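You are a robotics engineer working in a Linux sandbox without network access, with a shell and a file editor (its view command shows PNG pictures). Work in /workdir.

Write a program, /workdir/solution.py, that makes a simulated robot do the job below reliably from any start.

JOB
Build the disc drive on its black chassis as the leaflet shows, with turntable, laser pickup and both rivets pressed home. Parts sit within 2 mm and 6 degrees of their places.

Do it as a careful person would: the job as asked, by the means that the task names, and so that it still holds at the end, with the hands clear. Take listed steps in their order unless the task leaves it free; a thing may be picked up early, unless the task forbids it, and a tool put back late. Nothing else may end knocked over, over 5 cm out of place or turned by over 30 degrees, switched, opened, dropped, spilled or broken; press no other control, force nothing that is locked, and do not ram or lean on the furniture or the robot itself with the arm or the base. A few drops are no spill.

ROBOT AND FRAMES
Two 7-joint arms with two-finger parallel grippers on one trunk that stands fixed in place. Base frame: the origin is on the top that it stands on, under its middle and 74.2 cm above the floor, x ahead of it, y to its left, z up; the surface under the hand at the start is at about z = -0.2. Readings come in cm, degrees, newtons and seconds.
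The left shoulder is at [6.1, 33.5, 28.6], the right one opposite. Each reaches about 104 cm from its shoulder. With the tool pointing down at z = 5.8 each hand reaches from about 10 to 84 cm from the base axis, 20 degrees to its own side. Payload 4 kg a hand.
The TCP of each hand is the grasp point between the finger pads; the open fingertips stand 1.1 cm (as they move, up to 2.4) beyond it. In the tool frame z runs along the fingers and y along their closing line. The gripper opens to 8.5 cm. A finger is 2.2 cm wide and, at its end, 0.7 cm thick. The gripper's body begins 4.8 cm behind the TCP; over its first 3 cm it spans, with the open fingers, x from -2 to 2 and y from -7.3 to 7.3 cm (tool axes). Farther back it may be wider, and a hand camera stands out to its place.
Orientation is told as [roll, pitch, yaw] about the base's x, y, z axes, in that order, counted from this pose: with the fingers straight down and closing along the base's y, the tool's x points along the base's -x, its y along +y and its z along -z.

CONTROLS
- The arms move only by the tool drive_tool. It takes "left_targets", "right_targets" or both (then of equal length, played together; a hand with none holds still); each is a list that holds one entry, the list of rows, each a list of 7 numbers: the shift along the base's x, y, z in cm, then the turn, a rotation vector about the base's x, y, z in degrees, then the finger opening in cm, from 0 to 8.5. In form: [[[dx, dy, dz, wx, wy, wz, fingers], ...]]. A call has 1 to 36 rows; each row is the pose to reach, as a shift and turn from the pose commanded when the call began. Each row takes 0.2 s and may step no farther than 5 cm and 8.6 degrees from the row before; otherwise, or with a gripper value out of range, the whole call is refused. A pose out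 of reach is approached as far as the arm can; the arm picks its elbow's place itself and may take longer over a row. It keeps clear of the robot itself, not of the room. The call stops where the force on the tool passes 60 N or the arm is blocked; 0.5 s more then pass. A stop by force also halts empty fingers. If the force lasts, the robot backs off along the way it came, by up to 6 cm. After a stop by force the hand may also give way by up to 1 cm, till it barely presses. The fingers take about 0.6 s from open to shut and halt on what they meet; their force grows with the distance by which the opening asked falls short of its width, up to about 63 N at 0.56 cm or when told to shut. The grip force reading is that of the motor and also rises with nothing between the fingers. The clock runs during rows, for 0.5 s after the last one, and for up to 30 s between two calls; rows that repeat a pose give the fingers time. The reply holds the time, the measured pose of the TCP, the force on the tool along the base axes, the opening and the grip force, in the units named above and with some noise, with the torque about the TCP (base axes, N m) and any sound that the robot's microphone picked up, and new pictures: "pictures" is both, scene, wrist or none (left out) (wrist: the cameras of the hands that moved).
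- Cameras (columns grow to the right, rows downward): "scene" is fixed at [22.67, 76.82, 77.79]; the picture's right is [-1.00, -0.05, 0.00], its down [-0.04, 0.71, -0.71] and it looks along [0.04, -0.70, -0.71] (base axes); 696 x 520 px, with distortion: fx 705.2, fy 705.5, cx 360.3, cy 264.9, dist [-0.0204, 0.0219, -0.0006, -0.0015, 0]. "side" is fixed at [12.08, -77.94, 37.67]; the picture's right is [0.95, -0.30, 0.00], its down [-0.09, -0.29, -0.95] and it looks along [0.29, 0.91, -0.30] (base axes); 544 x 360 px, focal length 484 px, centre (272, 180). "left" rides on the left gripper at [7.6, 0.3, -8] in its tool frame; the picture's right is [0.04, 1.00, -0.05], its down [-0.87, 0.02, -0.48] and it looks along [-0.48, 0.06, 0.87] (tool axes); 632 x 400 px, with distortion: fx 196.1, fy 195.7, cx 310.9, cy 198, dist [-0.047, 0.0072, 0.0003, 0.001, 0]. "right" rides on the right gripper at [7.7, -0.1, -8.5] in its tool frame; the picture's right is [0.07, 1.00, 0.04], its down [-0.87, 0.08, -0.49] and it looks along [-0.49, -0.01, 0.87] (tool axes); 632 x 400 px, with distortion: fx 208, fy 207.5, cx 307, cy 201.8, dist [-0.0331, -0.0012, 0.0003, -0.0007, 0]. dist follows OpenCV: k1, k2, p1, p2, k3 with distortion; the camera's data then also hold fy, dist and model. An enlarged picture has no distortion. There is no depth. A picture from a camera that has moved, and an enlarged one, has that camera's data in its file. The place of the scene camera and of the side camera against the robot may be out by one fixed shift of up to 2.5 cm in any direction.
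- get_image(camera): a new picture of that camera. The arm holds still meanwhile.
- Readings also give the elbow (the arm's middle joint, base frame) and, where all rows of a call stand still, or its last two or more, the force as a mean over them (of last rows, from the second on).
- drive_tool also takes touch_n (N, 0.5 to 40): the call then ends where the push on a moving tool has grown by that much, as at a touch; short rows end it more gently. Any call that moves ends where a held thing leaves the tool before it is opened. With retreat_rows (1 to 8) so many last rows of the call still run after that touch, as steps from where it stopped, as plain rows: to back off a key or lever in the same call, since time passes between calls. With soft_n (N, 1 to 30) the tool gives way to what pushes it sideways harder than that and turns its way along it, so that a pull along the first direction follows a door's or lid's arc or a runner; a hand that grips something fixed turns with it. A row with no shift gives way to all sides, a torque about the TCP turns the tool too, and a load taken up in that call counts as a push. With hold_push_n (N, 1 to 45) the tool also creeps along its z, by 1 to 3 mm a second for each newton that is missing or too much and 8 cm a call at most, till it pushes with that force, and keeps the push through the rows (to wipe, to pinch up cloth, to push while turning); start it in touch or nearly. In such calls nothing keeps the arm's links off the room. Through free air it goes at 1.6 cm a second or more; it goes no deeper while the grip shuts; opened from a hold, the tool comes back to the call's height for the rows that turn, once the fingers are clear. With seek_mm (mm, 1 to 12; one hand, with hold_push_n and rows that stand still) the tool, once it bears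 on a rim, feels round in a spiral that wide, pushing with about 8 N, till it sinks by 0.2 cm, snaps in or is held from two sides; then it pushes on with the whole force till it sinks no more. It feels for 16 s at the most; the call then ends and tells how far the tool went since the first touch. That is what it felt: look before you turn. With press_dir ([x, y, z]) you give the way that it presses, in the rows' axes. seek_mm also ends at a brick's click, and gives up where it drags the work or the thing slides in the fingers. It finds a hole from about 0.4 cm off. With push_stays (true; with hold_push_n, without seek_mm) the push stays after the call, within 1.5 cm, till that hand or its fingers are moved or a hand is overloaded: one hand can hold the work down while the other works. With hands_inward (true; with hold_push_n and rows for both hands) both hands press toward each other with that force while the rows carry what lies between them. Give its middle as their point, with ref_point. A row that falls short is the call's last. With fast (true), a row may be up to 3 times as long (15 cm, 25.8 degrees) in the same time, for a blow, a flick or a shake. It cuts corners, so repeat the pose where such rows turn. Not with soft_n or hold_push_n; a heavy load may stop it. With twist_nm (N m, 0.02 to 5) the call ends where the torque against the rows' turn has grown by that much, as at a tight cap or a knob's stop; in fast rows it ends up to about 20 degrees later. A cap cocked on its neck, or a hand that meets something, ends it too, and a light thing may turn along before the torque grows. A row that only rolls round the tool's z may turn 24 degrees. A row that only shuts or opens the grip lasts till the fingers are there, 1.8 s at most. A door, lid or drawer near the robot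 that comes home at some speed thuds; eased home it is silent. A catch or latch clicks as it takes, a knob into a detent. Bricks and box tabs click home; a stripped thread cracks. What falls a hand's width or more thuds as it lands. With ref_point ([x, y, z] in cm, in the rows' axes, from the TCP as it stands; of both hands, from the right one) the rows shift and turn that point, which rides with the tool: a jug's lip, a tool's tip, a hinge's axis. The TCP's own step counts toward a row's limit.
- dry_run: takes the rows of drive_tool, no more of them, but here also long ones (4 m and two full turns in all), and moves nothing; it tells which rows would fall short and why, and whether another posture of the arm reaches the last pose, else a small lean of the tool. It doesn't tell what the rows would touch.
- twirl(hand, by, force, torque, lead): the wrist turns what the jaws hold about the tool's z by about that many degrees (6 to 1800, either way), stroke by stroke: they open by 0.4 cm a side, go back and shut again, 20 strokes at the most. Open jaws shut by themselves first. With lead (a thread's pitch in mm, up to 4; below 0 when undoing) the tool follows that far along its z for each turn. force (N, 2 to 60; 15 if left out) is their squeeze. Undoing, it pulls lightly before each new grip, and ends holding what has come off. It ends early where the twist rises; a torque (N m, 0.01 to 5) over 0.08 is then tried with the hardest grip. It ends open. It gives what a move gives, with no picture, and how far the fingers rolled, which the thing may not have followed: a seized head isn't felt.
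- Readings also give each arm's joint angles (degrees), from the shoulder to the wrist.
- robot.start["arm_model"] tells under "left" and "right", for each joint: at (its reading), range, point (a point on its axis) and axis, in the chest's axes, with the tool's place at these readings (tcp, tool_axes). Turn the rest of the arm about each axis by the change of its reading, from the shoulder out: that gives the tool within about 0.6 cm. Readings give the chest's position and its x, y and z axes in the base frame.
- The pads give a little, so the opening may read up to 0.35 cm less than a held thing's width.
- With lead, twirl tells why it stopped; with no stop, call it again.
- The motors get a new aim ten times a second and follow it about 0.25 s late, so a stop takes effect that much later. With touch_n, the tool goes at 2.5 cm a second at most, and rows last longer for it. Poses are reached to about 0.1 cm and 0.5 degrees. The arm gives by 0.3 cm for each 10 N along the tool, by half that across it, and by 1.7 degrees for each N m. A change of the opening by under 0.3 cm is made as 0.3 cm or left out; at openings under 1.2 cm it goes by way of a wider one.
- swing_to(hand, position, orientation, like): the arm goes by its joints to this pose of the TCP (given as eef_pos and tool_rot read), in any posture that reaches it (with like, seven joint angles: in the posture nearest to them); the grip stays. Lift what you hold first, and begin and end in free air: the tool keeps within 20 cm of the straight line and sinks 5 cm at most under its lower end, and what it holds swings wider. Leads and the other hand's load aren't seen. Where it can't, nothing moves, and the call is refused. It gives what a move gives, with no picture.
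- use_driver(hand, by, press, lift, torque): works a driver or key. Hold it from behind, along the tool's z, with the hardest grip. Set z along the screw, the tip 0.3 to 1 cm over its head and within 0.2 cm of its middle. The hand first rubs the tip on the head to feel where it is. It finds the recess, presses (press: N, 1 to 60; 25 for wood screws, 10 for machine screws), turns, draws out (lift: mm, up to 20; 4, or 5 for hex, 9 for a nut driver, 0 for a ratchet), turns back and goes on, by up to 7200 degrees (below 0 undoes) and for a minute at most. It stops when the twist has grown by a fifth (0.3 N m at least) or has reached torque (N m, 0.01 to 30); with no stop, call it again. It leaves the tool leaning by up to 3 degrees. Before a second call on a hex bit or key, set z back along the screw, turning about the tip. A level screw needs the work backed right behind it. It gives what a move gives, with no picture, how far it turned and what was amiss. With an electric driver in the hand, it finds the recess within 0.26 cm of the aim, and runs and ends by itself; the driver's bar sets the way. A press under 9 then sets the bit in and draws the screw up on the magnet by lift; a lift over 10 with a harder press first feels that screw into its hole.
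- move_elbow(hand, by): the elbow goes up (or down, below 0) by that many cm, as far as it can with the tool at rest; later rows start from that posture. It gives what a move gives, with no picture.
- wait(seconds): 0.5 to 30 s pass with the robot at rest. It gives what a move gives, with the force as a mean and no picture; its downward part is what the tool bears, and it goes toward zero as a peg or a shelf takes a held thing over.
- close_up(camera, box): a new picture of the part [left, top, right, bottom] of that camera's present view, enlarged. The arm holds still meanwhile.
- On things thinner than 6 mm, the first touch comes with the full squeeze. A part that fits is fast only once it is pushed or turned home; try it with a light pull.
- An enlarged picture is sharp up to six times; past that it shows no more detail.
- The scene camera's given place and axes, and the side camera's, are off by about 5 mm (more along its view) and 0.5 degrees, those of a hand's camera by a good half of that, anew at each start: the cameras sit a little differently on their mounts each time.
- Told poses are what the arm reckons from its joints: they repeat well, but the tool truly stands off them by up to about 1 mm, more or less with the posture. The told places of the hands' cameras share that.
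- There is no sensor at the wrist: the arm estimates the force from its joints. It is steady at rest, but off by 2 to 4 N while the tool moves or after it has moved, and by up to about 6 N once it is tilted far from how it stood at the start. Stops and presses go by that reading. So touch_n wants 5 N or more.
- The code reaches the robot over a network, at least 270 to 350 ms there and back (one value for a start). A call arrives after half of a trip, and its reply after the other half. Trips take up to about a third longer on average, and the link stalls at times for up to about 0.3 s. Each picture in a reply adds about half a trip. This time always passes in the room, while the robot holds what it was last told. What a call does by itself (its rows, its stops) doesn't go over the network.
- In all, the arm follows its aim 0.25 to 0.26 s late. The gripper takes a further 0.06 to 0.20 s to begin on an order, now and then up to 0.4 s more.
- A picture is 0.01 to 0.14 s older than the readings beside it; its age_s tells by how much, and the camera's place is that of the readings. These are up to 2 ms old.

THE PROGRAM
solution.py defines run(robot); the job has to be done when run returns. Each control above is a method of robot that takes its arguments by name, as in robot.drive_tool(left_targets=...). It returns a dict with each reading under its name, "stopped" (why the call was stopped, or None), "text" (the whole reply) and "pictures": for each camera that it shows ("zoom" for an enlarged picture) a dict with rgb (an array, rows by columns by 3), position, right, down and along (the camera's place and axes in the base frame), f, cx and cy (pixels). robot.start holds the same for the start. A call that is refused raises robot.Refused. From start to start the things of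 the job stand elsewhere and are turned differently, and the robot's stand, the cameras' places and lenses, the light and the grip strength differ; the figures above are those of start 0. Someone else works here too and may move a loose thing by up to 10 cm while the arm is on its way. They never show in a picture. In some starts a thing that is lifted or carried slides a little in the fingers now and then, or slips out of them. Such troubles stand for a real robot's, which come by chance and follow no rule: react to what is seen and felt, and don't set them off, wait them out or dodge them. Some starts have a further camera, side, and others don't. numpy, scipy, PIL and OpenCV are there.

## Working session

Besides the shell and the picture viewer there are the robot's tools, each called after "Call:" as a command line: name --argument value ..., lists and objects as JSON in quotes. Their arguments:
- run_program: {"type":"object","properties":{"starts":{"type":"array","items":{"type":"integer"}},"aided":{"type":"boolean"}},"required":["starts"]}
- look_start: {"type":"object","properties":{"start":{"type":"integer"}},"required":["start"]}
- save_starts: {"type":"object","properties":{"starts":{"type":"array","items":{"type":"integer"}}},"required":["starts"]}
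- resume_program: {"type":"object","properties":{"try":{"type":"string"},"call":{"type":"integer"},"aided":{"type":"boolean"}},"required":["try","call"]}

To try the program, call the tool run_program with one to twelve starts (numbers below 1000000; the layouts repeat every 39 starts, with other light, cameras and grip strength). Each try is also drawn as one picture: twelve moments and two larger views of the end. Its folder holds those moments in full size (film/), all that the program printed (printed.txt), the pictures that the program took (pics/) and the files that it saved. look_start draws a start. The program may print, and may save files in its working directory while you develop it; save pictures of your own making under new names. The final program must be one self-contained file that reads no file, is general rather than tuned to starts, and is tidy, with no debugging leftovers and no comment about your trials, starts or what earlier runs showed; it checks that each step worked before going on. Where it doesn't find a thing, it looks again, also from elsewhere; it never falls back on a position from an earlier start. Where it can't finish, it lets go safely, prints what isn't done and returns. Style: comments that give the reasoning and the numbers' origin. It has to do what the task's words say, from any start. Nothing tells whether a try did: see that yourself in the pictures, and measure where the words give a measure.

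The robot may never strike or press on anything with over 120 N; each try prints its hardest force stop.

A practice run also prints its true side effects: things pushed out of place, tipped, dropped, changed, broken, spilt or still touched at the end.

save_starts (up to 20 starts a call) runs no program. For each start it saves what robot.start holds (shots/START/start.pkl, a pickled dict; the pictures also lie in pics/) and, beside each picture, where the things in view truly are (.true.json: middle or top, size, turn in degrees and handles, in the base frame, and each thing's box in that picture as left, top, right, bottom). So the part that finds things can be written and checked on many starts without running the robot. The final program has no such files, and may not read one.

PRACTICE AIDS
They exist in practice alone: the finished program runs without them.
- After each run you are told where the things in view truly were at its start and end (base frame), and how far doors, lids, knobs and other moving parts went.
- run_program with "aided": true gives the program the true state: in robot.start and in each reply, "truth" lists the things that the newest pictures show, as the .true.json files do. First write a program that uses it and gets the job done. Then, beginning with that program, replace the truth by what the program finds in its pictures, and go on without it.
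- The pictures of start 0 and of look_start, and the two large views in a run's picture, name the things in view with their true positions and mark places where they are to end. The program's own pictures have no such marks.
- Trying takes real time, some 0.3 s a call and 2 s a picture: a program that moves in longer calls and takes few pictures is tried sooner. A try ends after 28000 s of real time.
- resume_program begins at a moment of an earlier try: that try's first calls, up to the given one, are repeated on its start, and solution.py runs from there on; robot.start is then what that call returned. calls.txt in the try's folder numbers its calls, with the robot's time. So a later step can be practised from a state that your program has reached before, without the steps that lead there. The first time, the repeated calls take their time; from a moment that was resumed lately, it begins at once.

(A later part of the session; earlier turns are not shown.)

```bash
cd /workdir && cat dev/src/00_head.py dev/src/10_shape.py dev/src/20_parts.py
```

```text
"""Builds the disc drive on its chassis.

Every thing is known as a small solid model. Its pose is measured by fitting the model's edges to
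enlarged pictures from the hand cameras, and the same models keep the hands clear of the room.
Lengths are in cm, angles in degrees, forces in N. Poses are 4 x 4 matrices in the base frame.
"""
import colorsys
import functools
import itertools

import cv2
import numpy as np
from scipy.optimize import least_squares
from scipy.spatial.transform import Rotation

X, Y, Z = np.eye(3)


# ------------------------------------------------------------------------------------------------
# Poses
# ------------------------------------------------------------------------------------------------

def unit(v):
    return v / np.maximum(np.linalg.norm(v, axis=-1, keepdims=True), 1e-12)


def norm(v):
    return np.linalg.norm(v, axis=-1)


def shift(v):
    T = np.eye(4)
    T[:3, 3] = v
    return T


def turn(v):
    """The turn by a rotation vector in degrees."""
    T = np.eye(4)
    T[:3, :3] = cv2.Rodrigues(np.radians(np.asarray(v, float)))[0]
    return T


def turn_of(T):
    return Rotation.from_matrix(T[..., :3, :3]).as_rotvec(degrees=True)


def moved(T, by=(0, 0, 0), turned=(0, 0, 0)):
    """T shifted, and turned about its own origin, along the base axes."""
    out = turn(turned) @ T
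    out[:3, 3] = T[:3, 3] + by
    return out


def change(A, B):
    """The shift and turn that take pose A to pose B, as six numbers."""
    return np.r_[B[:3, 3] - A[:3, 3], turn_of(B @ inv(A))]


def inv(T):
    return np.linalg.inv(T)


def apply(T, points):
    return np.asarray(points, float) @ T[:3, :3].T + T[:3, 3]


def angle(a, b):
    return np.degrees(np.arccos(np.clip((unit(a) * unit(b)).sum(-1), -1, 1)))


def wrap(degrees):
    return (degrees + 180) % 360 - 180


def heading(v):
    return np.degrees(np.arctan2(v[..., 1], v[..., 0]))


def swing(a, b):
    """The shortest turn that takes direction a to direction b, as a rotation vector."""
    return unit(np.cross(a, b)) * angle(a, b)


def circle(n):
    a = 2 * np.pi * np.arange(n) / n
    return np.c_[np.cos(a), np.sin(a)]


# ------------------------------------------------------------------------------------------------
# Solid models
# ------------------------------------------------------------------------------------------------

class Shape:
    """A rigid thing made of upright boxes and turned pieces, with points along its edges."""

    def __init__(self, spacing, toothed=False, twofold=False):
        self.spacing = spacing
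        self.toothed = toothed
        self.twofold = twofold              # looks the same after half a turn (a round shape: end over end)
        self.boxes = np.zeros((0, 6))       # lower corner, upper corner
        self.cones = np.zeros((0, 6))       # x, y, lower radius, upper radius, lower z, upper z
        self.points = np.zeros((0, 3))
        self.tangents = np.zeros((0, 3))

    def line(self, a, b):
        points, tangents = self._along(np.array(a, float), np.array(b, float))
        self.points, self.tangents = np.r_[self.points, points], np.r_[self.tangents, tangents]
        return self

    def _along(self, a, b):
        """Long edges get fewer points to the cm, lest they outvote the small features that pin a pose down."""
        n = max(1, int(min(norm(b - a), np.sqrt(2 * norm(b - a))) / self.spacing))
        return a + np.outer((np.arange(n) + 0.5) / n, b - a), np.tile(unit(b - a), (n, 1))

    def ring(self, r, z, at=(0, 0)):
        a = np.linspace(0, 2 * np.pi, max(12, int(2 * np.pi * r / self.spacing)), endpoint=False)
        self.points = np.r_[self.points, np.c_[at[0] + r * np.cos(a), at[1] + r * np.sin(a), z + 0 * a]]
        self.tangents = np.r_[self.tangents, np.c_[-np.sin(a), np.cos(a), 0 * a]]
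        return self

    def rectangle(self, xs, ys, z):
        for x in xs:
            self.line((x, ys[0], z), (x, ys[1], z))
        for y in ys:
            self.line((xs[0], y, z), (xs[1], y, z))
        return self

    def box(self, xs, ys, zs, edges=True):
        self.boxes = np.r_[self.boxes, [[min(xs), min(ys), min(zs), max(xs), max(ys), max(zs)]]]
        if edges:
            for z in zs:
                self.rectangle(xs, ys, z)
            for x, y in itertools.product(xs, ys):
                self.line((x, y, zs[0]), (x, y, zs[1]))
        return self

    def turned(self, profile, at=(0, 0)):
        """A round piece, from its outline as (radius, z) pairs from the bottom up."""
        for (r0, z0), (r1, z1) in zip(profile, profile[1:]):
            if z1 > z0:
                self.cones = np.r_[self.cones, [[*at, r0, r1, z0, z1]]]
        for r, z in profile:
            self.ring(r, z, at)
        return self

    def edges(self, eye):
        """Points and tangents of all edges, with the flanks of the round pieces as seen from eye."""
        points, tangents = [self.points], [self.tangents]
        for x, y, r0, r1, z0, z1 in self.cones:
            far = np.hypot(eye[0] - x, eye[1] - y)
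            cosine = (r0 + (r1 - r0) * (eye[2] - z0) / (z1 - z0)) / max(far, 1e-6)
            if abs(cosine) < 1 and z1 - z0 > 0.15:
                for a in np.arctan2(eye[1] - y, eye[0] - x) + np.array([-1, 1]) * np.arccos(cosine):
                    out = np.array([np.cos(a), np.sin(a), 0])
                    p, t = self._along((x, y, z0) + r0 * out, (x, y, z1) + r1 * out)
                    points.append(p)
                    tangents.append(t)
        return np.concatenate(points), np.concatenate(tangents)

    def hides(self, points, eye, grow=-0.02):
        """Which points the solid hides from eye. It is shrunk a little, so that its own edges show."""
        p = points[:, None]
        d = eye - p
        d = np.where(abs(d) < 1e-9, 1e-9, d)
        a, b = (self.boxes[:, :3] - grow - p) / d, (self.boxes[:, 3:] + grow - p) / d
        enter, leave = np.minimum(a, b).max(2), np.maximum(a, b).min(2)
        hidden = (np.maximum(enter, 0) < np.minimum(leave, 1)).any(1)

        c = self.cones
        off = p[..., :2] - c[:, :2]
        dd, od = (d[..., :2] ** 2).sum(2), (off * d[..., :2]).sum(2)
        root = np.sqrt(np.maximum(od ** 2 - dd * ((off ** 2).sum(2) - (c[:, 2:4].min(1) + grow) ** 2), 0))
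        a, b = (c[:, 4] - grow - p[..., 2]) / d[..., 2], (c[:, 5] + grow - p[..., 2]) / d[..., 2]
        enter = np.maximum((-od - root) / dd, np.minimum(a, b))
        leave = np.minimum((-od + root) / dd, np.maximum(a, b))
        return hidden | (np.maximum(enter, 0) < np.minimum(leave, 1)).any(1)

    def distance(self, points):
        """The signed distance of points from the solid."""
        p, b, c = points[:, None], self.boxes, self.cones
        best = np.full(len(points), np.inf)
        for out in (np.maximum(b[:, :3] - p, p - b[:, 3:]),
                    np.stack([norm(p[..., :2] - c[:, :2]) - c[:, 2:4].max(1),
                              np.maximum(c[:, 4] - p[..., 2], p[..., 2] - c[:, 5])], 2)):
            each = norm(np.maximum(out, 0)) + np.minimum(out.max(2), 0)
            best = np.minimum(best, each.min(1, initial=np.inf))
        return best

    @property
    def round(self):
        return not len(self.boxes)

    def pieces(self):
        """The corners of each convex piece."""
        return ([np.array(list(itertools.product(*zip(box[:3], box[3:])))) for box in self.boxes]
                + [np.c_[(x, y) + np.r_[r0 * circle(32), r1 * circle(32)], np.repeat((z0, z1), 32)]
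                   for x, y, r0, r1, z0, z1 in self.cones])

    def bounds(self):
        corners = np.concatenate(self.pieces)
        return corners.min(0), corners.max(0)

    def radius(self):
        return norm(self.points - np.mean(self.bounds, 0)).max() + self.spacing


class Body:
    """A shape at a pose and a size."""

    def __init__(self, shape, pose, size=1.0):
        self.shape, self.pose, self.size = shape, pose, size

    def at(self, pose):
        return Body(self.shape, pose, self.size)

    def scaled(self, factor, eye):
        """A larger or smaller body that looks just the same from eye."""
        return Body(self.shape, moved(self.pose, (factor - 1) * (self.pose[:3, 3] - eye)), self.size * factor)

    def world(self, points):
        return apply(self.pose, np.asarray(points, float) * self.size)

    def local(self, points):
        return (points - self.pose[:3, 3]) @ self.pose[:3, :3] / self.size

    def middle(self):
        return self.world(np.mean(self.shape.bounds, 0))

    @property
    def radius(self):
        return self.size * self.shape.radius

    @property
    def axis(self):
        return self.pose[:3, 2]

    @property
    def lowest(self):
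        return self.world(self.shape.points)[:, 2].min()

    def hides(self, points, eye, grow=-0.02):
        return self.shape.hides(self.local(points), self.local(eye), grow)

    def distance(self, points, far=np.inf):
        """Signed distances; points more than far outside the bounds get a quick lower limit."""
        p = self.local(points)
        low, high = self.shape.bounds
        out = np.maximum(low - p, p - high).max(-1) * self.size
        near = out < far
        if near.any():
            out[near] = self.shape.distance(p[near]) * self.size
        return out


# ------------------------------------------------------------------------------------------------
# The kit. Its lengths are read off enlarged pictures and scaled to a chassis 22.4 long; all pieces
# share one size factor, which is measured anew. In the chassis's frame x runs to the right as the
# leaflet draws it, y away from the reader, and z up from the board.
# ------------------------------------------------------------------------------------------------

FLOOR, BOSS, TOWER = 1.1, 1.97, 5.3     # heights of the chassis's floor, pulley boss and towers
GEAR_PINS = (-6.2, -3.4, 2.6), (-7.4, -0.33, 3.2), (-6.2, 2.3, 3.75)
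DAMPER_PINS = [(x, y, 3.37) for x in (-1.8, 7.4) for y in (2.0, -2.0)]
RIVET_HOLES = (0, 5.2), (0, -5.2)
BOARD_THICK = 0.9


def chassis_shape():
    shape = Shape(0.1).box((-11.2, 11.2), (-7.3, 7.3), (0, 0.8))
    shape.box((-10.5, 10.5), (-6.5, 6.5), (0, FLOOR), edges=False)
    for wall, z in (0, 0.8), (0, 1.75), (0.24, 1.75), (0.24, FLOOR):
        shape.rectangle((wall - 10.5, 10.5 - wall), (wall - 6.5, 6.5 - wall), z)
    for side in (-1, 1):
        shape.box((side * 10.26, side * 10.5), (-6.5, 6.5), (0, 1.75), edges=False)
        shape.box((-10.5, 10.5), (side * 6.26, side * 6.5), (0, 1.75), edges=False)
        shape.box((-1.8, 1.8), (side * 4.4, side * 6), (FLOOR, TOWER)).ring(0.32, TOWER, (0, side * 5.2))
        shape.turned([(0.2, TOWER), (0.2, 5.8), (0.12, 6)], (side * 1.2, side * 5.2))
    for x, y, top in (*GEAR_PINS, *DAMPER_PINS):
        shape.turned([(0.25, FLOOR), (0.25, top - 0.25), (0.165, top)], (x, y))
    shape.turned([(0.6, FLOOR), (0.6, BOSS)], GEAR_PINS[2][:2])
    return shape.turned([(1.2, FLOOR), (1.2, 2.4), (1.1, 2.5)], (-4, 4.8))


def frame_shape():
    shape = Shape(0.1).box((-5.6, 5.6), (-2.7, 2.7), (0, 0.2)).box((0.4, 2.8), (-1.5, 1.5), (0.45, 1))
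    shape.turned([(1.18, 0.2), (1.18, 1.1), (0.19, 1.1), (0.19, 1.65), (0.12, 1.8)], (-2.8, 0))
    for side in (-1, 1):
        shape.box((-3.6, 3.6), (side * 2.7, side * 2.85), (0, 1.2))
        shape.ring(0.295, 0.2, (4.6, side * 2)).ring(0.295, 0.2, (-4.6, side * 2))
        shape.turned([(0.2, 1), (0.2, 1.45), (0.13, 1.6)], (2, side * 0.8))
    for x in (-0.85, 3.95):
        shape.box((x - 0.15, x + 0.15), (-1.4, 1.4), (0.2, 0.9))
    return shape


def bridge_shape():
    shape = Shape(0.1, twofold=True).box((-2.2, 2.2), (-6.2, 6.2), (0, 0.3)).ring(1.39, 0.3)
    for side in (-1, 1):
        shape.box((side * 2.0, side * 2.2), (-4, 4), (0.3, 1.1))
        shape.ring(0.335, 0.3, (0, side * 5.2)).ring(0.225, 0.3, (side * 1.2, side * 5.2))
    return shape


def pickup_shape():
    shape = Shape(0.08).box((-1.2, 1.2), (-1.5, 1.5), (0, 1.2)).box((0.2, 1.12), (-1.33, 1.33), (1.2, 1.28))
    shape.ring(0.3, 0, (0.4, 0.8)).ring(0.3, 0, (0.4, -0.8))
    return shape.turned([(0.53, 1.2), (0.53, 1.35), (0.3, 1.35), (0.21, 1.42)], (-0.5, 0))


def stack_shape(*cylinders, bore=0.275, **traits):
    """Cylinders on one another, each as (radius, top). Toothed rims are taken at half their depth."""
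    feet = [0] + [top for _, top in cylinders]
    shape = Shape(0.09, **traits).turned([(r, z) for (r, top), foot in zip(cylinders, feet) for z in (foot, top)])
    return shape.ring(bore, 0).ring(bore, feet[-1]) if bore else shape


CHASSIS = chassis_shape()
BOARD = Shape(0.5).box((-29, 29), (-15.8, 13.8), (-BOARD_THICK, 0)).box((-11, -2), (-14.3, -11.3), (0, 1.7))
# The leaflet, from the middle of its lower edge, with the dark plan view that is printed on it.
LEAFLET = Shape(0.2).box((-21, 21), (0, 30.2), (-0.05, 0)).rectangle((7.7, 18), (1, 7.8), 0)
LEAFLET_LEAN = 60
LEAFLET_BULK = Shape(5).box((-22, 22), (-0.5, 31.5), (-20, 0.5))     # with its prop and a margin
LEAFLET_STRIP = Shape(5).box((-40, 40), (-0.5, 35), (-20, 0.5))      # wherever behind the board it stands
# What lies round the work place isn't looked at, so the hands keep high over it, and short of the wall.
OUTSKIRTS = (Shape(9).box((-120, -46), (-40, 40), (0, 18)).box((46, 120), (-40, 40), (0, 18))
             .box((-46, 46), (24, 40), (0, 18)).box((-46, 46), (33, 40), (0, 120)))
DAMPER = stack_shape((0.8, 0.47), (0.7, 0.93), (0.8, 1.4), twofold=True)
RIVET = Shape(0.08).turned([(0.2, 0), (0.3, 0.18), (0.3, 1.3), (0.65, 1.3), (0.65, 2.2), (0.55, 2.3)])
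TURNTABLE = Shape(0.08).turned([(1.4, 0), (1.4, 0.9), (0.75, 0.9), (0.58, 1.3)])

# Hue, how far it may stray, and the range of saturation. They are wide, since glare pales a colour.
COLOURS = {'red': (355, 35, 0.2, 1), 'orange': (26, 22, 0.45, 1), 'yellow': (52, 20, 0.2, 1),
           'green': (135, 28, 0.18, 1), 'blue': (220, 22, 0.38, 1), 'white': (0, 180, 0, 0.25),
           'grey': (0, 180, 0, 0.5)}


class Hold:
    """A place for the fingers. Its frame has the closing line as y; the pads touch along its z."""

    def __init__(self, width, low, high, at=(0, 0), turned=(0, 0, 0), cost=0.0):
        self.width, self.length, self.cost = width, high - low, cost
        self.frame = shift((*at, (low + high) / 2)) @ turn(turned)


class Part:
    """seat is where its underside ends up; entry is how far above that it first meets its pin or hole.
    A push fit has press_at, the point on its top to press. squeeze is how much less than its width
    the fingers are asked for: 0.35 gives about 25 N."""

    def __init__(self, name, shape, colour, seat, entry, holds, press_at=None, squeeze=0.35):
        self.name, self.shape, self.colour, self.seat, self.entry = name, shape, colour, seat, entry
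        self.holds, self.press_at, self.squeeze = holds, press_at, squeeze

    def like(self, other):
        return self.shape is other.shape and self.colour == other.colour


def damper(name, colour, pin):
    return Part(name, DAMPER, colour, (*pin[:2], FLOOR), pin[2] - FLOOR,
                [Hold(1.6, 0, 1.4), Hold(1.4, 0.1, 1.3, turned=90 * X, cost=1)], squeeze=0.25)


def rivet(name, hole):
    return Part(name, RIVET, 'white', (*hole, TOWER + 0.3 - 1.3), 1.3,
                [Hold(1.3, 1.3, 2.2), Hold(2.3, 0.9, 1.4, turned=90 * X, cost=1)], press_at=(0, 0, 2.3))


def wheel(name, colour, pin, foot, cylinders, toothed=False):
    (disc, top), (hub, end) = cylinders[-2:]
    return Part(name, stack_shape(*cylinders, toothed=toothed), colour, (*pin[:2], foot), pin[2] - foot,
                [Hold(2 * hub, top, end), Hold(2 * disc + 0.1 * toothed, top - 0.52, top, cost=3)])


# The leaflet's steps 2 to 9. The frame lies on the 1.4 high dampers, and carries the next two parts.
DECK = FLOOR + 1.4
PARTS = [
    wheel('large gear', 'white', GEAR_PINS[0], FLOOR, [(2.25, 0.8), (0.76, 1.9)], toothed=True),
    wheel('double gear', 'yellow', GEAR_PINS[1], FLOOR, [(0.82, 0.85), (1.95, 1.37), (0.66, 2.4)], toothed=True),
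    wheel('belt pulley', 'red', GEAR_PINS[2], BOSS, [(0.78, 0.65), (1.9, 1.18), (0.66, 2.2)]),
    damper('rear blue damper', 'blue', DAMPER_PINS[0]),
    damper('front blue damper', 'blue', DAMPER_PINS[1]),
    damper('rear orange damper', 'orange', DAMPER_PINS[2]),
    damper('front orange damper', 'orange', DAMPER_PINS[3]),
    Part('motor frame', frame_shape(), 'grey', (2.8, 0, DECK), DAMPER_PINS[0][2] - DECK,
         [Hold(5.7, 0, 1.2, (x, 0), cost=abs(x) / 2) for x in (0.7, 2.5, -2.5)]),
    Part('turntable', TURNTABLE, 'grey', (0, 0, DECK + 1.1), 0.7,
         [Hold(2.8, 0, 0.9), Hold(1.3, 0.15, 1.15, turned=90 * X, cost=3)], press_at=(0, 0, 1.3)),
    Part('laser pickup', pickup_shape(), 'grey', (4.4, 0, DECK + 1.0), 0.6,
         [Hold(3.0, 0, 1.2), Hold(2.4, 0, 1.2, turned=90 * Z)], press_at=(0.85, 0, 1.28)),    # beside the lens
    Part('clamp bridge', bridge_shape(), 'grey', (0, 0, TOWER), 0.7,
         [Hold(4.4, 0, 1.1, (0, y), 90 * Z, cost=abs(y) / 2) for y in (0, 2.5, -2.5)]),
    Part('disc clamper', stack_shape((1.32, 0.68), (1.7, 0.95), (0.75, 2.0), bore=0), 'green',
         (0, 0, TOWER + 0.3 - 0.68), 0.68, [Hold(1.5, 0.95, 2.0), Hold(3.4, 0.55, 1.05, cost=3)]),
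    rivet('rear rivet', RIVET_HOLES[0]),
    rivet('front rivet', RIVET_HOLES[1])]
```

```bash
cd /workdir && cat dev/src/30_vision.py
```

```text
# ------------------------------------------------------------------------------------------------
# Pictures, and fitting models to them
# ------------------------------------------------------------------------------------------------

class Picture:
    """A picture without distortion, with the camera's pose and the things that may block its view."""

    def __init__(self, rgb, camera, f, centre, blockers=(), valid=1):
        self.rgb, self.camera, self.f, self.centre = rgb, camera, f, np.array(centre, float)
        self.blockers = list(blockers)
        self.valid = np.pad(np.ones(np.subtract(rgb.shape[:2], 4), np.uint8), 2) * valid

    @property
    def eye(self):
        return self.camera[:3, 3]

    def project(self, points):
        p = (points - self.eye) @ self.camera[:3, :3]
        return self.f * p[..., :2] / np.maximum(p[..., 2:], 0.1) + self.centre

    def rays(self, pixels):
        p = (np.asarray(pixels, float) - self.centre) / self.f
        return p @ self.camera[:3, :2].T + self.camera[:3, 2]

    def on_plane(self, pixels, point, normal=Z):
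        rays = self.rays(pixels)
        return self.eye + rays * np.asarray((point - self.eye) @ normal / (rays @ normal))[..., None]

    def pixels_per_cm(self, point):
        return self.f / max((point - self.eye) @ self.camera[:3, 2], 1.0)

    def contains(self, pixels):
        column, row = np.clip(np.rint(pixels).astype(int), 0, np.array(self.valid.shape[::-1]) - 1).T
        return self.valid[row, column] > 0

    def colour(self, pixels):
        """The median colour of these pixels."""
        column, row = np.clip(np.rint(pixels).astype(int), 0, np.array(self.valid.shape[::-1]) - 1).T
        return np.median(self.rgb[row, column], 0)

    def facing(self, point, radius, per_cm, normal=None):
        """The surroundings of a point at per_cm pixels to the cm, as if the camera had been turned to
        look squarely at a plane with this normal, or else straight at the point."""
        normal = unit(self.eye - point) if normal is None else normal
        camera = moved(self.camera, turned=swing(self.camera[:3, 2], -normal))
        p, half = apply(inv(camera), point), int(radius * per_cm)
        f, centre = per_cm * p[2], half - per_cm * p[:2]
        warp = lens_matrix(f, centre) @ (inv(camera) @ self.camera)[:3, :3] @ inv(lens_matrix(self.f, self.centre))
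        # Warping at a multiple of the size and averaging down keeps fine patterns from turning into noise.
        k = int(np.ceil(self.pixels_per_cm(point) / per_cm - 0.2)) or 1
        size = np.array([2 * half + 1] * 2)
        rgb = cv2.warpPerspective(self.rgb, lens_matrix(k, [(k - 1) / 2] * 2) @ warp, k * size,
                                  flags=cv2.INTER_CUBIC, borderMode=cv2.BORDER_REPLICATE)
        valid = cv2.warpPerspective(self.valid, warp, size, flags=cv2.INTER_NEAREST)
        return Picture(cv2.resize(rgb, size, interpolation=cv2.INTER_AREA), camera, f, centre, self.blockers, valid)

    def tensor(self):
        """For each pixel the squared colour gradient, and its direction as a doubled angle.

        The doubled angle makes dark-to-light and light-to-dark edges alike: with glare a grey part
        can be either against its ground. The unit is the weakest gradient that counts as an edge.
        """
        image = cv2.GaussianBlur(16 * np.sqrt(self.rgb.astype(np.float32) + 10), (0, 0), 0.8)
        gx = cv2.Scharr(image, cv2.CV_32F, 1, 0, scale=1 / 32)
        gy = cv2.Scharr(image, cv2.CV_32F, 0, 1, scale=1 / 32)
        xx, yy, xy = (np.einsum('ijk,ijk->ij', a, b) * self.valid for a, b in ((gx, gx), (gy, gy), (gx, gy)))
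        grain = np.percentile((xx + yy)[self.valid > 0][::7], 30) if self.valid.any() else 0
        return np.dstack([xx + yy, xx - yy, 2 * xy]) / np.float32(2.0 + 5 * min(grain, 4.0))

    def overlap(self, a, b):
        """Whether the balls round two bodies overlap in the picture."""
        sights = a.middle - self.eye, b.middle - self.eye
        return norm(unit(sights[0]) - unit(sights[1])) < a.radius / norm(sights[0]) + b.radius / norm(sights[1])

    def inset(self, body, pixels):
        """How many pixels deep these pixels lie inside the body's silhouette, drawn 160 steps wide."""
        pieces = [self.project(body.world(corners)) for corners in body.shape.pieces]
        low = np.concatenate(pieces).min(0)
        k = 160 / (np.concatenate(pieces) - low).max()
        mask = np.zeros((166, 166), np.uint8)
        for corners in pieces:
            cv2.fillConvexPoly(mask, cv2.convexHull(np.rint((corners - low) * k + 3).astype(np.int32)), 1)
        column, row = np.clip(np.rint((pixels - low) * k + 3), 0, 165).astype(int).T
        return (cv2.distanceTransform(mask, cv2.DIST_L2, 3)[row, column] - 2.5) / k

    def outline(self, body):
        """The body's edges as this picture should show them: points, their pixels and normals, and
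        which of them lie on the silhouette. Edges too close together to be told apart count once."""
        eye = body.local(self.eye)
        points, tangents = body.shape.edges(eye)
        world = body.world(points)
        pixels = self.project(world)
        inset = self.inset(body, pixels)
        keep = np.flatnonzero(self.contains(pixels) & ((inset <= 0) | (inset > 2)))
        keep = keep[~body.shape.hides(points[keep], eye)]
        for other in self.blockers:
            if self.overlap(body, other):
                keep = keep[~other.hides(world[keep], self.eye, grow=-0.08)]
        keep = keep[np.argsort(inset[keep])]
        cells = pixels[keep] // max(body.shape.spacing * self.pixels_per_cm(body.middle), 1.5)
        keep = keep[np.unique(cells @ (1, 9999), return_index=True)[1]]
        along = unit(self.project(world[keep] + 0.01 * tangents[keep] @ body.pose[:3, :3].T) - pixels[keep])
        return world[keep], pixels[keep], np.c_[-along[:, 1], along[:, 0]], inset[keep] <= 0

    def edges_across(self, pixels, normals, reach):
        """Edges met along each normal: their offsets in pixels and their strengths from 0 to 1."""
        steps = np.arange(-reach - 1, reach + 2, dtype=np.float32)
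        where = (pixels[:, None] + steps[:, None] * normals[:, None]).astype(np.float32)
        t = cv2.remap(self.tensor, where, None, cv2.INTER_CUBIC)
        cos2, sin2 = doubled(normals).T
        aligned = t[..., 1] * cos2[:, None] + t[..., 2] * sin2[:, None]
        slope = np.sqrt(np.maximum(t[..., 0] + aligned, 0))
        a, b, c = slope[:, :-2], slope[:, 1:-1], slope[:, 2:]
        strength = np.clip(aligned / (abs(t[..., 0]) + 1), 0, 1)[:, 1:-1] ** 2 * ((b > a) & (b >= c))
        return steps[1:-1] + np.clip((c - a) / (2 * np.maximum(2 * b - a - c, 1e-6)), -0.5, 0.5), strength


def lens_matrix(f, centre):
    return np.array([[f, 0, centre[0]], [0, f, centre[1]], [0, 0, 1.0]])


def doubled(normals):
    return np.c_[normals[:, 0] ** 2 - normals[:, 1] ** 2, 2 * normals[:, 0] * normals[:, 1]]


def stakes(outer):
    """What an edge point loses if it isn't seen; it wins 1 if it is. Inner edges often don't show."""
    return np.where(outer, 1.2, 0.3)


def slide(picture, body, reach, normal=Z):
    """Slides a body by up to reach in a plane, to where its edges score best: (score, body)."""
    _, pixels, normals, outer = picture.outline(body)
    if len(pixels) < 12:
        return -np.inf, body
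    r = int(reach * picture.pixels_per_cm(body.middle)) + 1
    pixels = np.rint(pixels).astype(int)
    low, high = pixels.min(0), pixels.max(0) + 1
    template = np.zeros((*(high - low)[::-1], 2), np.float32)
    template[pixels[:, 1] - low[1], pixels[:, 0] - low[0]] = doubled(normals) * (1 + stakes(outer))[:, None]
    t = cv2.copyMakeBorder(picture.tensor, r, r, r, r, cv2.BORDER_CONSTANT)[low[1]:high[1] + 2 * r, low[0]:high[0] + 2 * r]
    _, best, _, where = cv2.minMaxLoc(cv2.matchTemplate(t[..., 1:] / (t[..., :1] + 4), template, cv2.TM_CCORR))
    middle = body.middle
    to = picture.on_plane(picture.project(middle) + where - r, middle, normal)
    # A rough pose misses many edges by a pixel or two, so it stakes only half.
    return best - stakes(outer).sum() / 2, body.at(moved(body.pose, to - middle))


class Fit:
    """A body laid over pictures. match is the share of its edges that they show, rim the share of its
    silhouette; score also grows with how much of the pictures it explains."""

    def __init__(self, body, shown=np.zeros(0), outer=np.zeros(0, bool)):
        self.body = body
        self.match = shown.sum() / max(len(shown), 1)
        self.rim = shown[outer].sum() / max(outer.sum(), 1)
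        self.score = (shown - (1 - shown) * stakes(outer)).sum()


def fit(pictures, body, freedom, reach=0.25, expected=None, axes=np.eye(3)):
    """Refines a body's pose till its edges lie on those of the pictures.

    freedom gives the standard deviations of the shift and turn from the expected pose, along axes.
    Each edge point looks for its edge within a distance that shrinks from reach to about a pixel.
    """
    expected = body.pose if expected is None else expected
    root = np.kron(np.eye(2), axes) / np.asarray(freedom, float)
    prior = root @ root.T
    if body.shape.toothed:      # only in a coarse picture do the teeth merge into a round edge
        pictures = pictures + [picture.facing(body.middle, body.radius + 2, 8) for picture in pictures]
    for reaches in ((reach, 0.7 * reach, 0.5 * reach), (0.35 * reach, 0.25 * reach, 0.18 * reach), (0.12 * reach, 0, 0)):
        views, outers = [], []
        for picture in pictures:
            world, pixels, normals, outer = picture.outline(body)
            if len(world) < 12:
                continue
            outers.append(outer)
            per_cm = picture.pixels_per_cm(body.middle)
            # How far each edge point moves along its normal, in pixels, per cm and per degree.
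            depth = (world - picture.eye) @ picture.camera[:3, 2]
            lean = ((pixels - picture.centre) * normals).sum(1)
            slope = np.c_[picture.f * normals, -lean] @ picture.camera[:3, :3].T / depth[:, None]
            jacobian = np.c_[slope, np.radians(np.cross(world - body.pose[:3, 3], slope))]
            views.append((per_cm, jacobian, *picture.edges_across(pixels, normals, int(2 * reaches[0] * per_cm) + 3)))
        if not views:
            return Fit(body)
        step, drift = np.zeros(6), change(expected, body.pose)
        for r in reaches:
            information, pull, shown = np.zeros((6, 6)), np.zeros(6), []
            for per_cm, jacobian, offsets, strength in views:
                width = max(r * per_cm, 0.015 * per_cm, 1.0)
                weights = strength * np.exp(-0.5 * ((offsets - (jacobian @ step)[:, None]) / width) ** 2)
                best = (np.arange(len(weights)), weights.argmax(1))
                shown.append(weights[best])
                # Neighbouring points share their errors, so a picture counts as 40 readings at most.
                w = weights[best] * min(1.0, 40 / len(weights)) / (0.5 * width) ** 2
                information += (jacobian.T * w) @ jacobian
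                pull += (jacobian.T * w) @ offsets[best]
            step = np.linalg.solve(information + prior, pull - prior @ drift)
        body = body.at(moved(body.pose, step[:3], step[3:]))
    return Fit(body, np.concatenate(shown), np.concatenate(outers))


def passes_for(rgb, colour):
    hue, saturation, _ = colorsys.rgb_to_hsv(*rgb)
    middle, stray, palest, deepest = COLOURS[colour]
    return abs(wrap(360 * hue - middle)) <= stray and palest <= saturation <= deepest


def spots(picture, radius):
    """Patches of about this radius (in pixels) that differ from what lies round them: (contrast, pixel).

    The contrast is the second weakest of twelve directions, so edges and cables don't count, while
    a rivet's head does in spite of its shank.
    """
    image = cv2.GaussianBlur(np.sqrt(picture.rgb.astype(np.float32) + 10), (0, 0), radius / 3)
    steps = np.array([image - cv2.warpAffine(image, np.c_[np.eye(2), way], image.shape[1::-1],
                                             borderMode=cv2.BORDER_REPLICATE) for way in 1.7 * radius * circle(12)])
    contrast = np.sort((steps * unit(steps.mean(0))).sum(3), 0)[1]
    peaks = (contrast > 1.0) & (contrast == cv2.dilate(contrast, np.ones((2 * int(radius) + 1,) * 2, np.uint8)))
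    return list(zip(contrast[peaks], np.argwhere(peaks)[:, ::-1]))


def attitudes(shape, any_way):
    """Turns that cover the ways a shape may lie, closely enough for fit() to take over.
    Unless any_way is set, a flat part is taken to lie face up, or tilted over an edge at most."""
    if shape.round:
        rings = [(0, 1), (25, 6), (55, 10), (90, 18), (120, 12), (155, 6), (180, 1)]
        rings = rings[:4 if shape.twofold else 7 if any_way or shape is RIVET else 2]
        return [turn(360 * i / n * Z) @ turn(tilt * Y) for tilt, n in rings for i in range(n)]
    small = shape.radius < 3
    faces = [0 * X, 180 * X] + [90 * X, -90 * X, 90 * Y, -90 * Y] * small
    return [turn(yaw * Z) @ turn(face) for face in faces[:None if any_way else 1]
            for yaw in range(0, 180 if shape.twofold else 360, 15 if small else 5)]


def best_of(fits):
    return max(fits, key=lambda found: found.score)


def recognise(picture, shape, size, foot, reach, any_way=False):
    """The best Fit of a shape that lies within reach of foot, a point on the ground."""
    span = size * shape.radius
    view = picture.facing(foot, reach + span + 1, np.clip(19 / span, 6, 14), Z)
    tries = []
    for attitude in attitudes(shape, any_way):
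        body = Body(shape, attitude, size)
        middle = picture.on_plane(picture.project(foot), foot + (body.middle[2] - body.lowest) * Z)
        tries.append(slide(view, body.at(moved(attitude, middle - body.middle)), reach))
    tries.sort(key=lambda entry: -entry[0])
    freedom = (1, 1, 0.1, 15, 15, 15) if span < 4 else (1, 1, 0.1, 3, 3, 5)
    best = best_of(fit([picture], body, freedom, 0.3) for _, body in tries[:6 if any_way else 3])
    return fit([picture], best.body, freedom, 0.15)


def locate(picture, guess, reach, per_cm, normal=Z):
    """Fits a body whose turn is about known, but whose place may be off by reach in any direction."""
    view = picture.facing(guess.middle, guess.radius + reach, per_cm, normal)
    sight = unit(picture.eye - guess.middle)
    tries = sorted((slide(view, guess.at(moved(guess.pose, nearer * sight)), reach, normal)
                    for nearer in np.linspace(-reach, reach, 9)), key=lambda entry: -entry[0])
    best = best_of(fit([picture], body, (1, 1, 1, 0.3, 0.3, 1), 2.2 / per_cm) for _, body in tries[:2])
    return fit([picture], best.body, (1, 1, 1, 1, 1, 1), 1.1 / per_cm)
```

```bash
cd /workdir && cat dev/src/40_arm.py dev/src/50_room.py
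```

```text
# ------------------------------------------------------------------------------------------------
# The hand and the arm
# ------------------------------------------------------------------------------------------------

DOWN = np.diag([-1.0, 1, -1, 1])                # the tool's axes at zero roll, pitch and yaw
UPPER_ARM, FOREARM, WRIST = 42.08, 31.44, 30.95  # between the joints of arm_model, and on to the TCP
PAD_WIDTH, PAD_THICK, WIDEST = 2.2, 0.72, 8.5
HIGH = 36.0     # a TCP height at which the fingers pass over the leaflet, the tallest thing about
SIGHT = unit(np.array([0, -0.27, 1]))           # where in a camera's view things are best looked at
# The pale sides of the shut pads, in the tool frame. They show how the camera really sits on the hand.
PLATES = Shape(0.06).box((1.09, 1.1), (0.09, 0.565), (-1.21, 2.22)).box((1.09, 1.1), (-0.565, -0.09), (-1.21, 2.22))


class Trouble(Exception):
    """A step didn't go as planned."""


def fingertip(opening):
    """How far the tips stand beyond the TCP: they swing on 5.7 cm links, from 2.4 shut to 1.1 open."""
    return 2.4 + 5.7 * (np.sqrt(1 - (opening / 11.4 - 0.103) ** 2) - 1)


def hand_shape(opening):
    """The hand as far as it blocks its own camera's view, drawn a little large."""
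    shape, gap, tip = Shape(1), opening / 2, fingertip(opening)
    for side in (-1, 1):
        for half, ys, zs in ((1.22, (-0.12, 0.7), (tip - 3.8, tip + 0.05)), (0.9, (0, 1.5), (tip - 4, tip - 0.7)),
                             (1.5, (0, 3.3), (-9, tip - 3.6)), (2.1, (-1.0, 1.5), (-8, tip - 3.75))):
            shape.box((-half, half), side * (gap + np.array(ys)), zs)
    return shape.box((-2, 2), (-4, 4), (-12, -4.8))


def hand_balls(opening, camera):
    """The hand and wrist as balls (x, y, z, radius) in the tool frame, for keeping clear of things."""
    gap, tip = opening / 2, fingertip(opening)
    knuckle = np.array([5.5, -6.35]) + opening / WIDEST * np.array([0.7, -2.35])
    r = PAD_THICK / 2
    finger = [(x, gap + r, tip - z, r) for x in (-0.74, -0.25, 0.25, 0.74) for z in (r, 0.9, 1.5, 2.3, 3.2)]
    finger += [(x, gap + y, tip, 0) for x in (-1.1, 1.1) for y in (0, PAD_THICK)]
    finger += [(x, gap + 0.92, tip - z, 0.55) for x in (-0.3, 0.3) for z in (1.4, 2.1, 2.9)]
    finger += [(x, gap + 0.75, tip - 4.45, 0.7) for x in (-1.35, -0.45, 0.45, 1.35)]
    finger += [(x, gap / 2 + 1.05, tip / 2 - 6.1, 1.0) for x in (-1.1, 1.1)]
    finger += [(x, gap + 2.55, tip - 5.1, 0.8) for x in (-0.7, 0.7)]
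    finger += [(0, gap + 1.6, tip - 4.2, 0.95), (0, *knuckle, 1.5),
               (0, *(knuckle + (gap + 2.55, tip - 5.1)) / 2, 1.5)]
    balls = [(x, side * y, z, r) for side in (-1, 1) for x, y, z, r in finger]
    balls += [(0, 0, -9, 4), (0, 0, -12, 4.3), (0, 0, -15, 4.8), (0, 0, -19, 5.2), (0, 0, -24, 5.8), (0, 0, -30, 7)]
    balls += [(*apply(camera, (0, 0, -1.2)), 3.3), (5, 0, -12, 2.5), (5, -2, -17.5, 3), (5, 2, -17.5, 3)]
    return np.array(balls)


class Arm:
    def __init__(self, robot, side):
        self.robot, self.side = robot, side
        start = robot.start
        model = start['arm_model'][side]
        self.shoulder = np.add(start['chest position'], (*model['point'][0][:2], model['point'][1][2]))
        out = turn(np.sign(self.shoulder[1]) * 55 * Z)     # parked, it points away from the work
        self.park = shift(self.shoulder * (1, 1, 0)) @ out @ shift((42, 0, HIGH)) @ turn(180 * Z) @ DOWN
        self.roll_sense = np.sign(model['axis'][6][2])    # how the last joint's reading follows the yaw
        self.note(start)
        self.opening = WIDEST       # as asked for; width is as measured
        self.held = None            # the body in the fingers, in the tool frame
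        self.lens = start['pictures'].get(side) or robot.get_image(camera=side)['pictures'][side]
        self.told_mount = inv(self.pose) @ camera_pose(self.lens)
        self.mount = self.told_mount
        self.gains = np.ones(3)     # the camera's white balance

    def note(self, reply):
        self.reply = reply
        self.pose = shift(reply[self.side + '_eef_pos'])
        self.pose[:3, :3] = Rotation.from_euler('xyz', reply[self.side + '_tool_rot'], degrees=True).as_matrix()
        self.pose = self.pose @ DOWN
        self.width = reply[self.side + '_width']
        self.force = np.array(reply[self.side + '_force'])
        self.joints = np.array(reply[self.side + '_joint angles'])
        self.elbow = np.array(reply[self.side + '_elbow'])

    # Reach

    def wrist(self, poses):
        return poses[..., :3, 3] - WRIST * poses[..., :3, 2]

    def high_elbow(self, poses):
        """Where the elbow is for these tool poses when it stands as high as it can."""
        out = self.wrist(poses) - self.shoulder
        far, along = norm(out)[..., None], unit(out)
        ahead = (UPPER_ARM ** 2 - FOREARM ** 2 + far ** 2) / (2 * far)
        rise = np.sqrt(np.maximum(UPPER_ARM ** 2 - ahead ** 2, 0))
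        return self.shoulder + ahead * along + rise * unit(Z - along * along[..., 2:])

    def slack(self, poses):
        """By how many degrees the joints stay inside their ranges at these poses, with a high elbow.

        The wrist is also kept from lying straight or bending backward, and the upper arm from standing
        upright: there the joints may flip over into a posture that has its stops in the way.
        """
        wrist, elbow, pointing = self.wrist(poses), self.high_elbow(poses), poses[..., :3, 2]
        out, forearm = wrist - self.shoulder, unit(wrist - elbow)
        bend = np.degrees(np.arccos(np.clip((norm(out) ** 2 - UPPER_ARM ** 2 - FOREARM ** 2)
                                            / (2 * UPPER_ARM * FOREARM), -1, 1)))
        hinge = np.cross(forearm, pointing)
        pitch = angle(forearm, pointing)
        return np.min([145 - bend, (bend - 8) / 3, 117 - pitch, pitch - 8,
                       (120 - angle(hinge, np.cross(Z, out))) / 2,
                       (168 - angle(hinge, -poses[..., :3, 1])) / 2,
                       86 - angle(elbow - self.shoulder, out * (1, 1, 0)),
                       norm(out[..., :2]) - 15], axis=0)

    def coordinates(self, pose):
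        """A tool pose as position, lean and yaw. The yaw counts on from the middle of the last joint's
        range, so that a straight line between two such sets never runs through that joint's stop."""
        lean = swing(-Z, pose[:3, 2])
        middle = heading(self.wrist(pose) - self.shoulder) + 180
        yaw = heading(-(turn(-lean) @ pose)[:3, 0])
        return np.r_[pose[:3, 3], lean[:2], middle + wrap(yaw - middle)]

    @staticmethod
    def pose_at(c):
        return shift(c[:3]) @ turn((c[3], c[4], 0)) @ turn(c[5] * Z) @ DOWN

    def effort(self, goal, start=None):
        """Roughly the seconds that a move takes."""
        d = self.coordinates(goal) - self.coordinates(self.pose if start is None else start)
        return norm(d[:3]) / 25 + (norm(d[3:5]) + abs(d[5])) / 60

    def steps(self, corners, cm, degrees):
        """Poses along straight lines through corners, no farther apart than cm and degrees."""
        poses = []
        for a, b in zip(corners, corners[1:]):
            d = b - a
            n = int(np.ceil(max(norm(d[:3]) / cm, (norm(d[3:5]) + abs(d[5])) / degrees) - 1e-6))
            poses += [self.pose_at(a + d * (i + 1) / n) for i in range(n)]
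        return np.array(poses or [self.pose_at(corners[-1])])

    # Controls

    def drive(self, poses, **options):
        """Runs through these poses; tells why it stopped early, if it did.

        Rows count from the commanded pose. Reckoning them from the measured one instead takes out
        whatever the arm stands off its command.
        """
        origin = self.pose
        for first in range(0, len(poses), 36):
            batch = poses[first:first + 36]
            rows = [[*map(float, change(origin, pose)), float(self.opening)] for pose in batch]
            self.note(self.robot.drive_tool(**{self.side + '_targets': [rows]}, **options))
            if self.reply['stopped']:
                return self.reply['stopped']
            origin = batch[-1]
        return None

    def straight(self, pose, cm=4.0, **options):
        d = change(self.pose, pose)
        n = int(max(norm(d[:3]) / cm, norm(d[3:]) / 8)) + 1
        return self.drive([moved(self.pose, *np.split(d * (i + 1) / n, 2)) for i in range(n)], **options)

    def fingers(self, opening):
        self.opening = float(np.clip(opening, 0, WIDEST))
        self.note(self.robot.drive_tool(**{self.side + '_targets': [[[0, 0, 0, 0, 0, 0, self.opening]]]}))

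    def raise_elbow(self, allowed=3.0):
        """The elbow drifts sideways as the tool turns, while slack() counts on a high one."""
        sag = self.high_elbow(self.pose)[2] - self.elbow[2]
        if sag > allowed:
            self.note(self.robot.move_elbow(hand=self.side, by=float(sag + 1)))

    def reach_out(self, radius, spin=0):
        """Takes the hand up high, to this distance from the shoulder's upright axis."""
        out = unit((self.pose[:3, 3] - self.shoulder)[:2])
        goal = np.r_[self.shoulder[:2] + radius * out, HIGH]
        self.straight(moved(self.pose, goal - self.pose[:3, 3], spin * Z))

    def unflip(self):
        """With its second joint below zero the shoulder is flipped, and soon meets a stop. It comes
        right if the elbow goes round by the side to behind the shoulder, and from there over the top."""
        for _ in range(3):
            if self.joints[1] > 0:
                break
            if self.high_elbow(self.pose)[2] - self.elbow[2] < 3:
                self.note(self.robot.move_elbow(hand=self.side, by=-4.0))
            self.reach_out(22)
            self.raise_elbow(0.2)
            self.reach_out(44)

    def limber_up(self):
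        """Gets from the start posture, whose last joint is near a stop, to the kind that slack() counts on."""
        self.straight(moved(self.pose, (HIGH - self.pose[2, 3]) * Z))
        self.reach_out(44, -0.5 * self.joints[6] * self.roll_sense)
        self.unflip()
        self.raise_elbow()

    def look(self, point, radius):
        """An enlarged picture that shows at least radius round a point."""
        told = self.pose @ self.told_mount
        zoom = close_up(self.robot, self.side, self.lens, told, point, radius)
        self.pose = camera_pose(zoom) @ inv(self.told_mount)    # told to more digits than tool_rot
        rgb = np.clip(zoom['rgb'] * self.gains, 0, 255).astype(np.uint8)
        return Picture(rgb, self.pose @ self.mount, zoom['f'], (zoom['cx'] - 0.5, zoom['cy'] - 0.5),
                       [Body(hand_shape(self.width), self.pose)])


def camera_pose(data):
    u, _, v = np.linalg.svd(np.c_[data['right'], data['down'], data['along']])
    T = shift(data['position'])
    T[:3, :3] = u @ v
    return T


def close_up(robot, name, lens, camera, point, radius):
    """Asks a camera for the part of its view round a point, enlarged six times at most."""
    p = apply(inv(camera), point)
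    size = np.array(lens['rgb'].shape[1::-1])
    if p[2] < 0.4 * norm(p):
        raise Trouble('the %s camera faces away from what it should see' % name)
    xy = p[:2] / p[2]
    k1, k2 = lens['dist'][:2] if 'dist' in lens else (0, 0)
    middle = lens['f'] * xy * (1 + k1 * (xy @ xy) + k2 * (xy @ xy) ** 2) + (lens['cx'], lens['cy'])
    half = size / 2 * np.clip(2 * radius * lens['f'] / p[2] * np.hypot(1, xy[1]) / size[1], 1 / 6, 1)
    middle = np.clip(middle, half, size - half)
    box = [int(v) for v in np.rint(np.r_[middle - half, middle + half])]
    return robot.close_up(camera=name, box=box)['pictures']['zoom']


# ------------------------------------------------------------------------------------------------
# Getting about
# ------------------------------------------------------------------------------------------------

class Room:
    """What stands round the hands, and the moves that keep clear of it. One arm works at a time."""

    def __init__(self, robot):
        self.arms = Arm(robot, 'right'), Arm(robot, 'left')
        self.arm = self.arms[0]     # the one at work
        stands = Shape(5).turned([(6.5, -1), (6.5, 22)])    # the mast's foot between the arms
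        for arm in self.arms:
            x, y = arm.shoulder[:2]
            stands.turned([(5.2, -1), (5.2, 34)], (x, y)).box((x - 5.2, x + 5.2), (y - 5.2, y + 5.2), (-1, 1.5))
        self.things = {'stands': Body(stands, np.eye(4))}    # by name; parts by their Part
        self.table = HIGH - 14      # till the top has been looked at, the hands stay well above it

    def clearances(self, balls, poses, without=None, far=2.5):
        """For each pose and each ball, how far it stays from everything, up to far."""
        centres = balls[:, :3] @ poses[:, :3, :3].transpose(0, 2, 1) + poses[:, None, :3, 3]
        gaps = centres[..., 2] - self.table - balls[:, 3]
        for name, body in self.things.items():
            near = norm(centres - body.middle) - balls[:, 3] < body.radius + far
            if name is not without and near.any():
                radii = np.broadcast_to(balls[:, 3], near.shape)[near]
                gaps[near] = np.minimum(gaps[near], body.distance(centres[near], radii + far) - radii)
        return np.minimum(gaps, far)

    def bulk(self, arm):
        """The balls of a hand with what it holds."""
        balls = hand_balls(arm.width, arm.mount)
        if arm.held:
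            points = arm.held.world(arm.held.shape.points[::8])
            return np.r_[balls, np.c_[points, np.zeros(len(points))]]
        return np.r_[balls, hand_balls(arm.opening, arm.mount)]

    def route(self, arm, goal):
        """The corners of a clear way to a pose: as low and direct as there is room for. Else None."""
        a, b = arm.coordinates(arm.pose), arm.coordinates(goal)
        balls = self.bulk(arm)
        ends = np.array([arm.pose, goal])
        end_gaps, slack = self.clearances(balls, ends).min(1), min(arm.slack(ends).min(), 0) - 1
        # An open spot in front of the arm, to go by where the straight way passes too near its base.
        front = np.r_[arm.shoulder[0] + 38, 0.7 * arm.shoulder[1], 0, (a[3:] + b[3:]) / 2 * (0, 0, 1)]
        top = max(a[2], b[2])
        ways = [[a, b]] + [[a, a + (0, 0, up, 0, 0, 0), b + (0, 0, down, 0, 0, 0), b]
                           for up, down in ((7, 0), (0, 7)) if (up - down) * (b[2] - a[2]) > 49]
        ways += [[a, *(np.r_[c[:2], z, c[3:]] for c in (a, *via, b)), b]
                 for via in ((), (front,)) for z in (top, top + 2.5, top + 6, top + 12, max(top, HIGH))]
        for corners in ways:
            poses = arm.steps(corners, 1.2, 6)
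            if arm.slack(poses).min() < slack:
                continue
            # The arm cuts corners at speed, so it gets 1.5 cm, except where it leaves or nears an end.
            away = norm(poses[:, None, :3, 3] - ends[:, :3, 3])
            aside = norm(poses[:, None, :2, 3] - ends[:, :2, 3])
            wanted = np.minimum(1.5, (np.minimum(end_gaps - 0.15, 0.4) + 0.25 * aside + 0.02 * away).min(1))
            if (self.clearances(balls, poses).min(1) >= wanted).all():
                return corners
        return None

    def follow(self, arm, corners):
        """Drives along a route, faster with an empty hand. Each corner is held for a row, and the
        elbow is put right after every 100 degrees of turning."""
        poses = []
        for leg in zip(corners, corners[1:]):
            if norm(leg[1] - leg[0]) > 0.02:
                poses += poses[-1:] + list(arm.steps(leg, *((4.5, 8) if arm.held else (6, 14))))
        while poses:
            count = next((i for i, pose in enumerate(poses) if i and norm(change(arm.pose, pose)[3:]) > 100), len(poses))
            stop = arm.drive(poses[:count], **({} if arm.held else {'fast': True}))
            if stop:
                raise Trouble('the %s hand stopped on its way: %s' % (arm.side, stop))
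            if norm(change(arm.pose, poses[count - 1])[:3]) > 1:
                return
            arm.raise_elbow()
            poses = poses[count:]

    def travel(self, arm, goal):
        if arm is not self.arm:
            self.park()
            self.arm = arm
        for _ in range(3):
            corners = self.route(arm, goal)
            if corners is None:
                break
            self.follow(arm, corners)
            miss = change(arm.pose, goal)
            if norm(miss[:3]) < 0.5 and norm(miss[3:]) < 2.5:
                return
            arm.raise_elbow()
        raise Trouble('the %s hand found no way to its goal' % arm.side)

    def park(self):
        self.travel(self.arm, self.arm.park)
        self.arm.unflip()

    def view_from(self, point, distance, arms=None, toward=None, unlike=()):
        """Takes a hand to the handiest free pose from which its camera sees a point.

        The fingers fill the lower half of the picture, so the point is put 15 degrees above its middle.
        toward is the wanted direction of view; without it the tool points down, or else leans a little.
        unlike lists places of the camera to keep away from.
        """
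        choices = []
        for arm in arms or self.arms:
            sight = arm.mount[:3, :3] @ SIGHT
            poses = []
            leans = [np.zeros(3)] + [22 * turn(a * Z)[:3, 0] for a in range(0, 360, 90)] * (toward is None)
            for lean, yaw in itertools.product(leans, range(0, 360, 30)):
                pose = turn(lean) @ turn(yaw * Z) @ DOWN
                if toward is not None:
                    pose = turn(swing(pose[:3, :3] @ sight, toward)) @ pose
                poses.append(moved(pose, point - pose[:3, :3] @ (arm.mount[:3, 3] + distance * sight)))
            poses = np.array(poses)
            arm.opening = WIDEST
            for pose in poses[(arm.slack(poses) > 3) & (self.clearances(self.bulk(arm), poses).min(1) > 1.5)]:
                eye = apply(pose, arm.mount[:3, 3])
                novelty = min([angle(eye - point, other - point) for other in unlike] + [22])
                cost = arm.effort(pose) + 4 * (arm is not self.arm) + 0.12 * angle(eye - point, Z) - 0.5 * novelty
                choices.append((cost, arm, pose))
        for _, arm, pose in sorted(choices, key=lambda choice: choice[0])[:12]:
            if self.route(arm, pose):
                return self.travel(arm, pose)
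        raise Trouble('no hand can get its camera there')

    def in_view(self, point, distance):
        """Whether the camera at work has a good view of a point as it stands."""
        camera = self.arm.pose @ self.arm.mount
        p = apply(inv(camera), point)
        return (0.75 < norm(p) / distance < 1.2 and angle(camera[:3, 3] - point, Z) < 30
                and (abs(unit(p) - SIGHT)[:2] < (0.42, 0.15)).all())

    def see(self, point, radius, subject=None):
        """A picture from the hand at work that knows which things, but for its subject, block the view."""
        picture = self.arm.look(point, radius)
        picture.blockers += [body for name, body in self.things.items()
                             if name != subject and (name == 'chassis' or name in PARTS)]
        return picture
```

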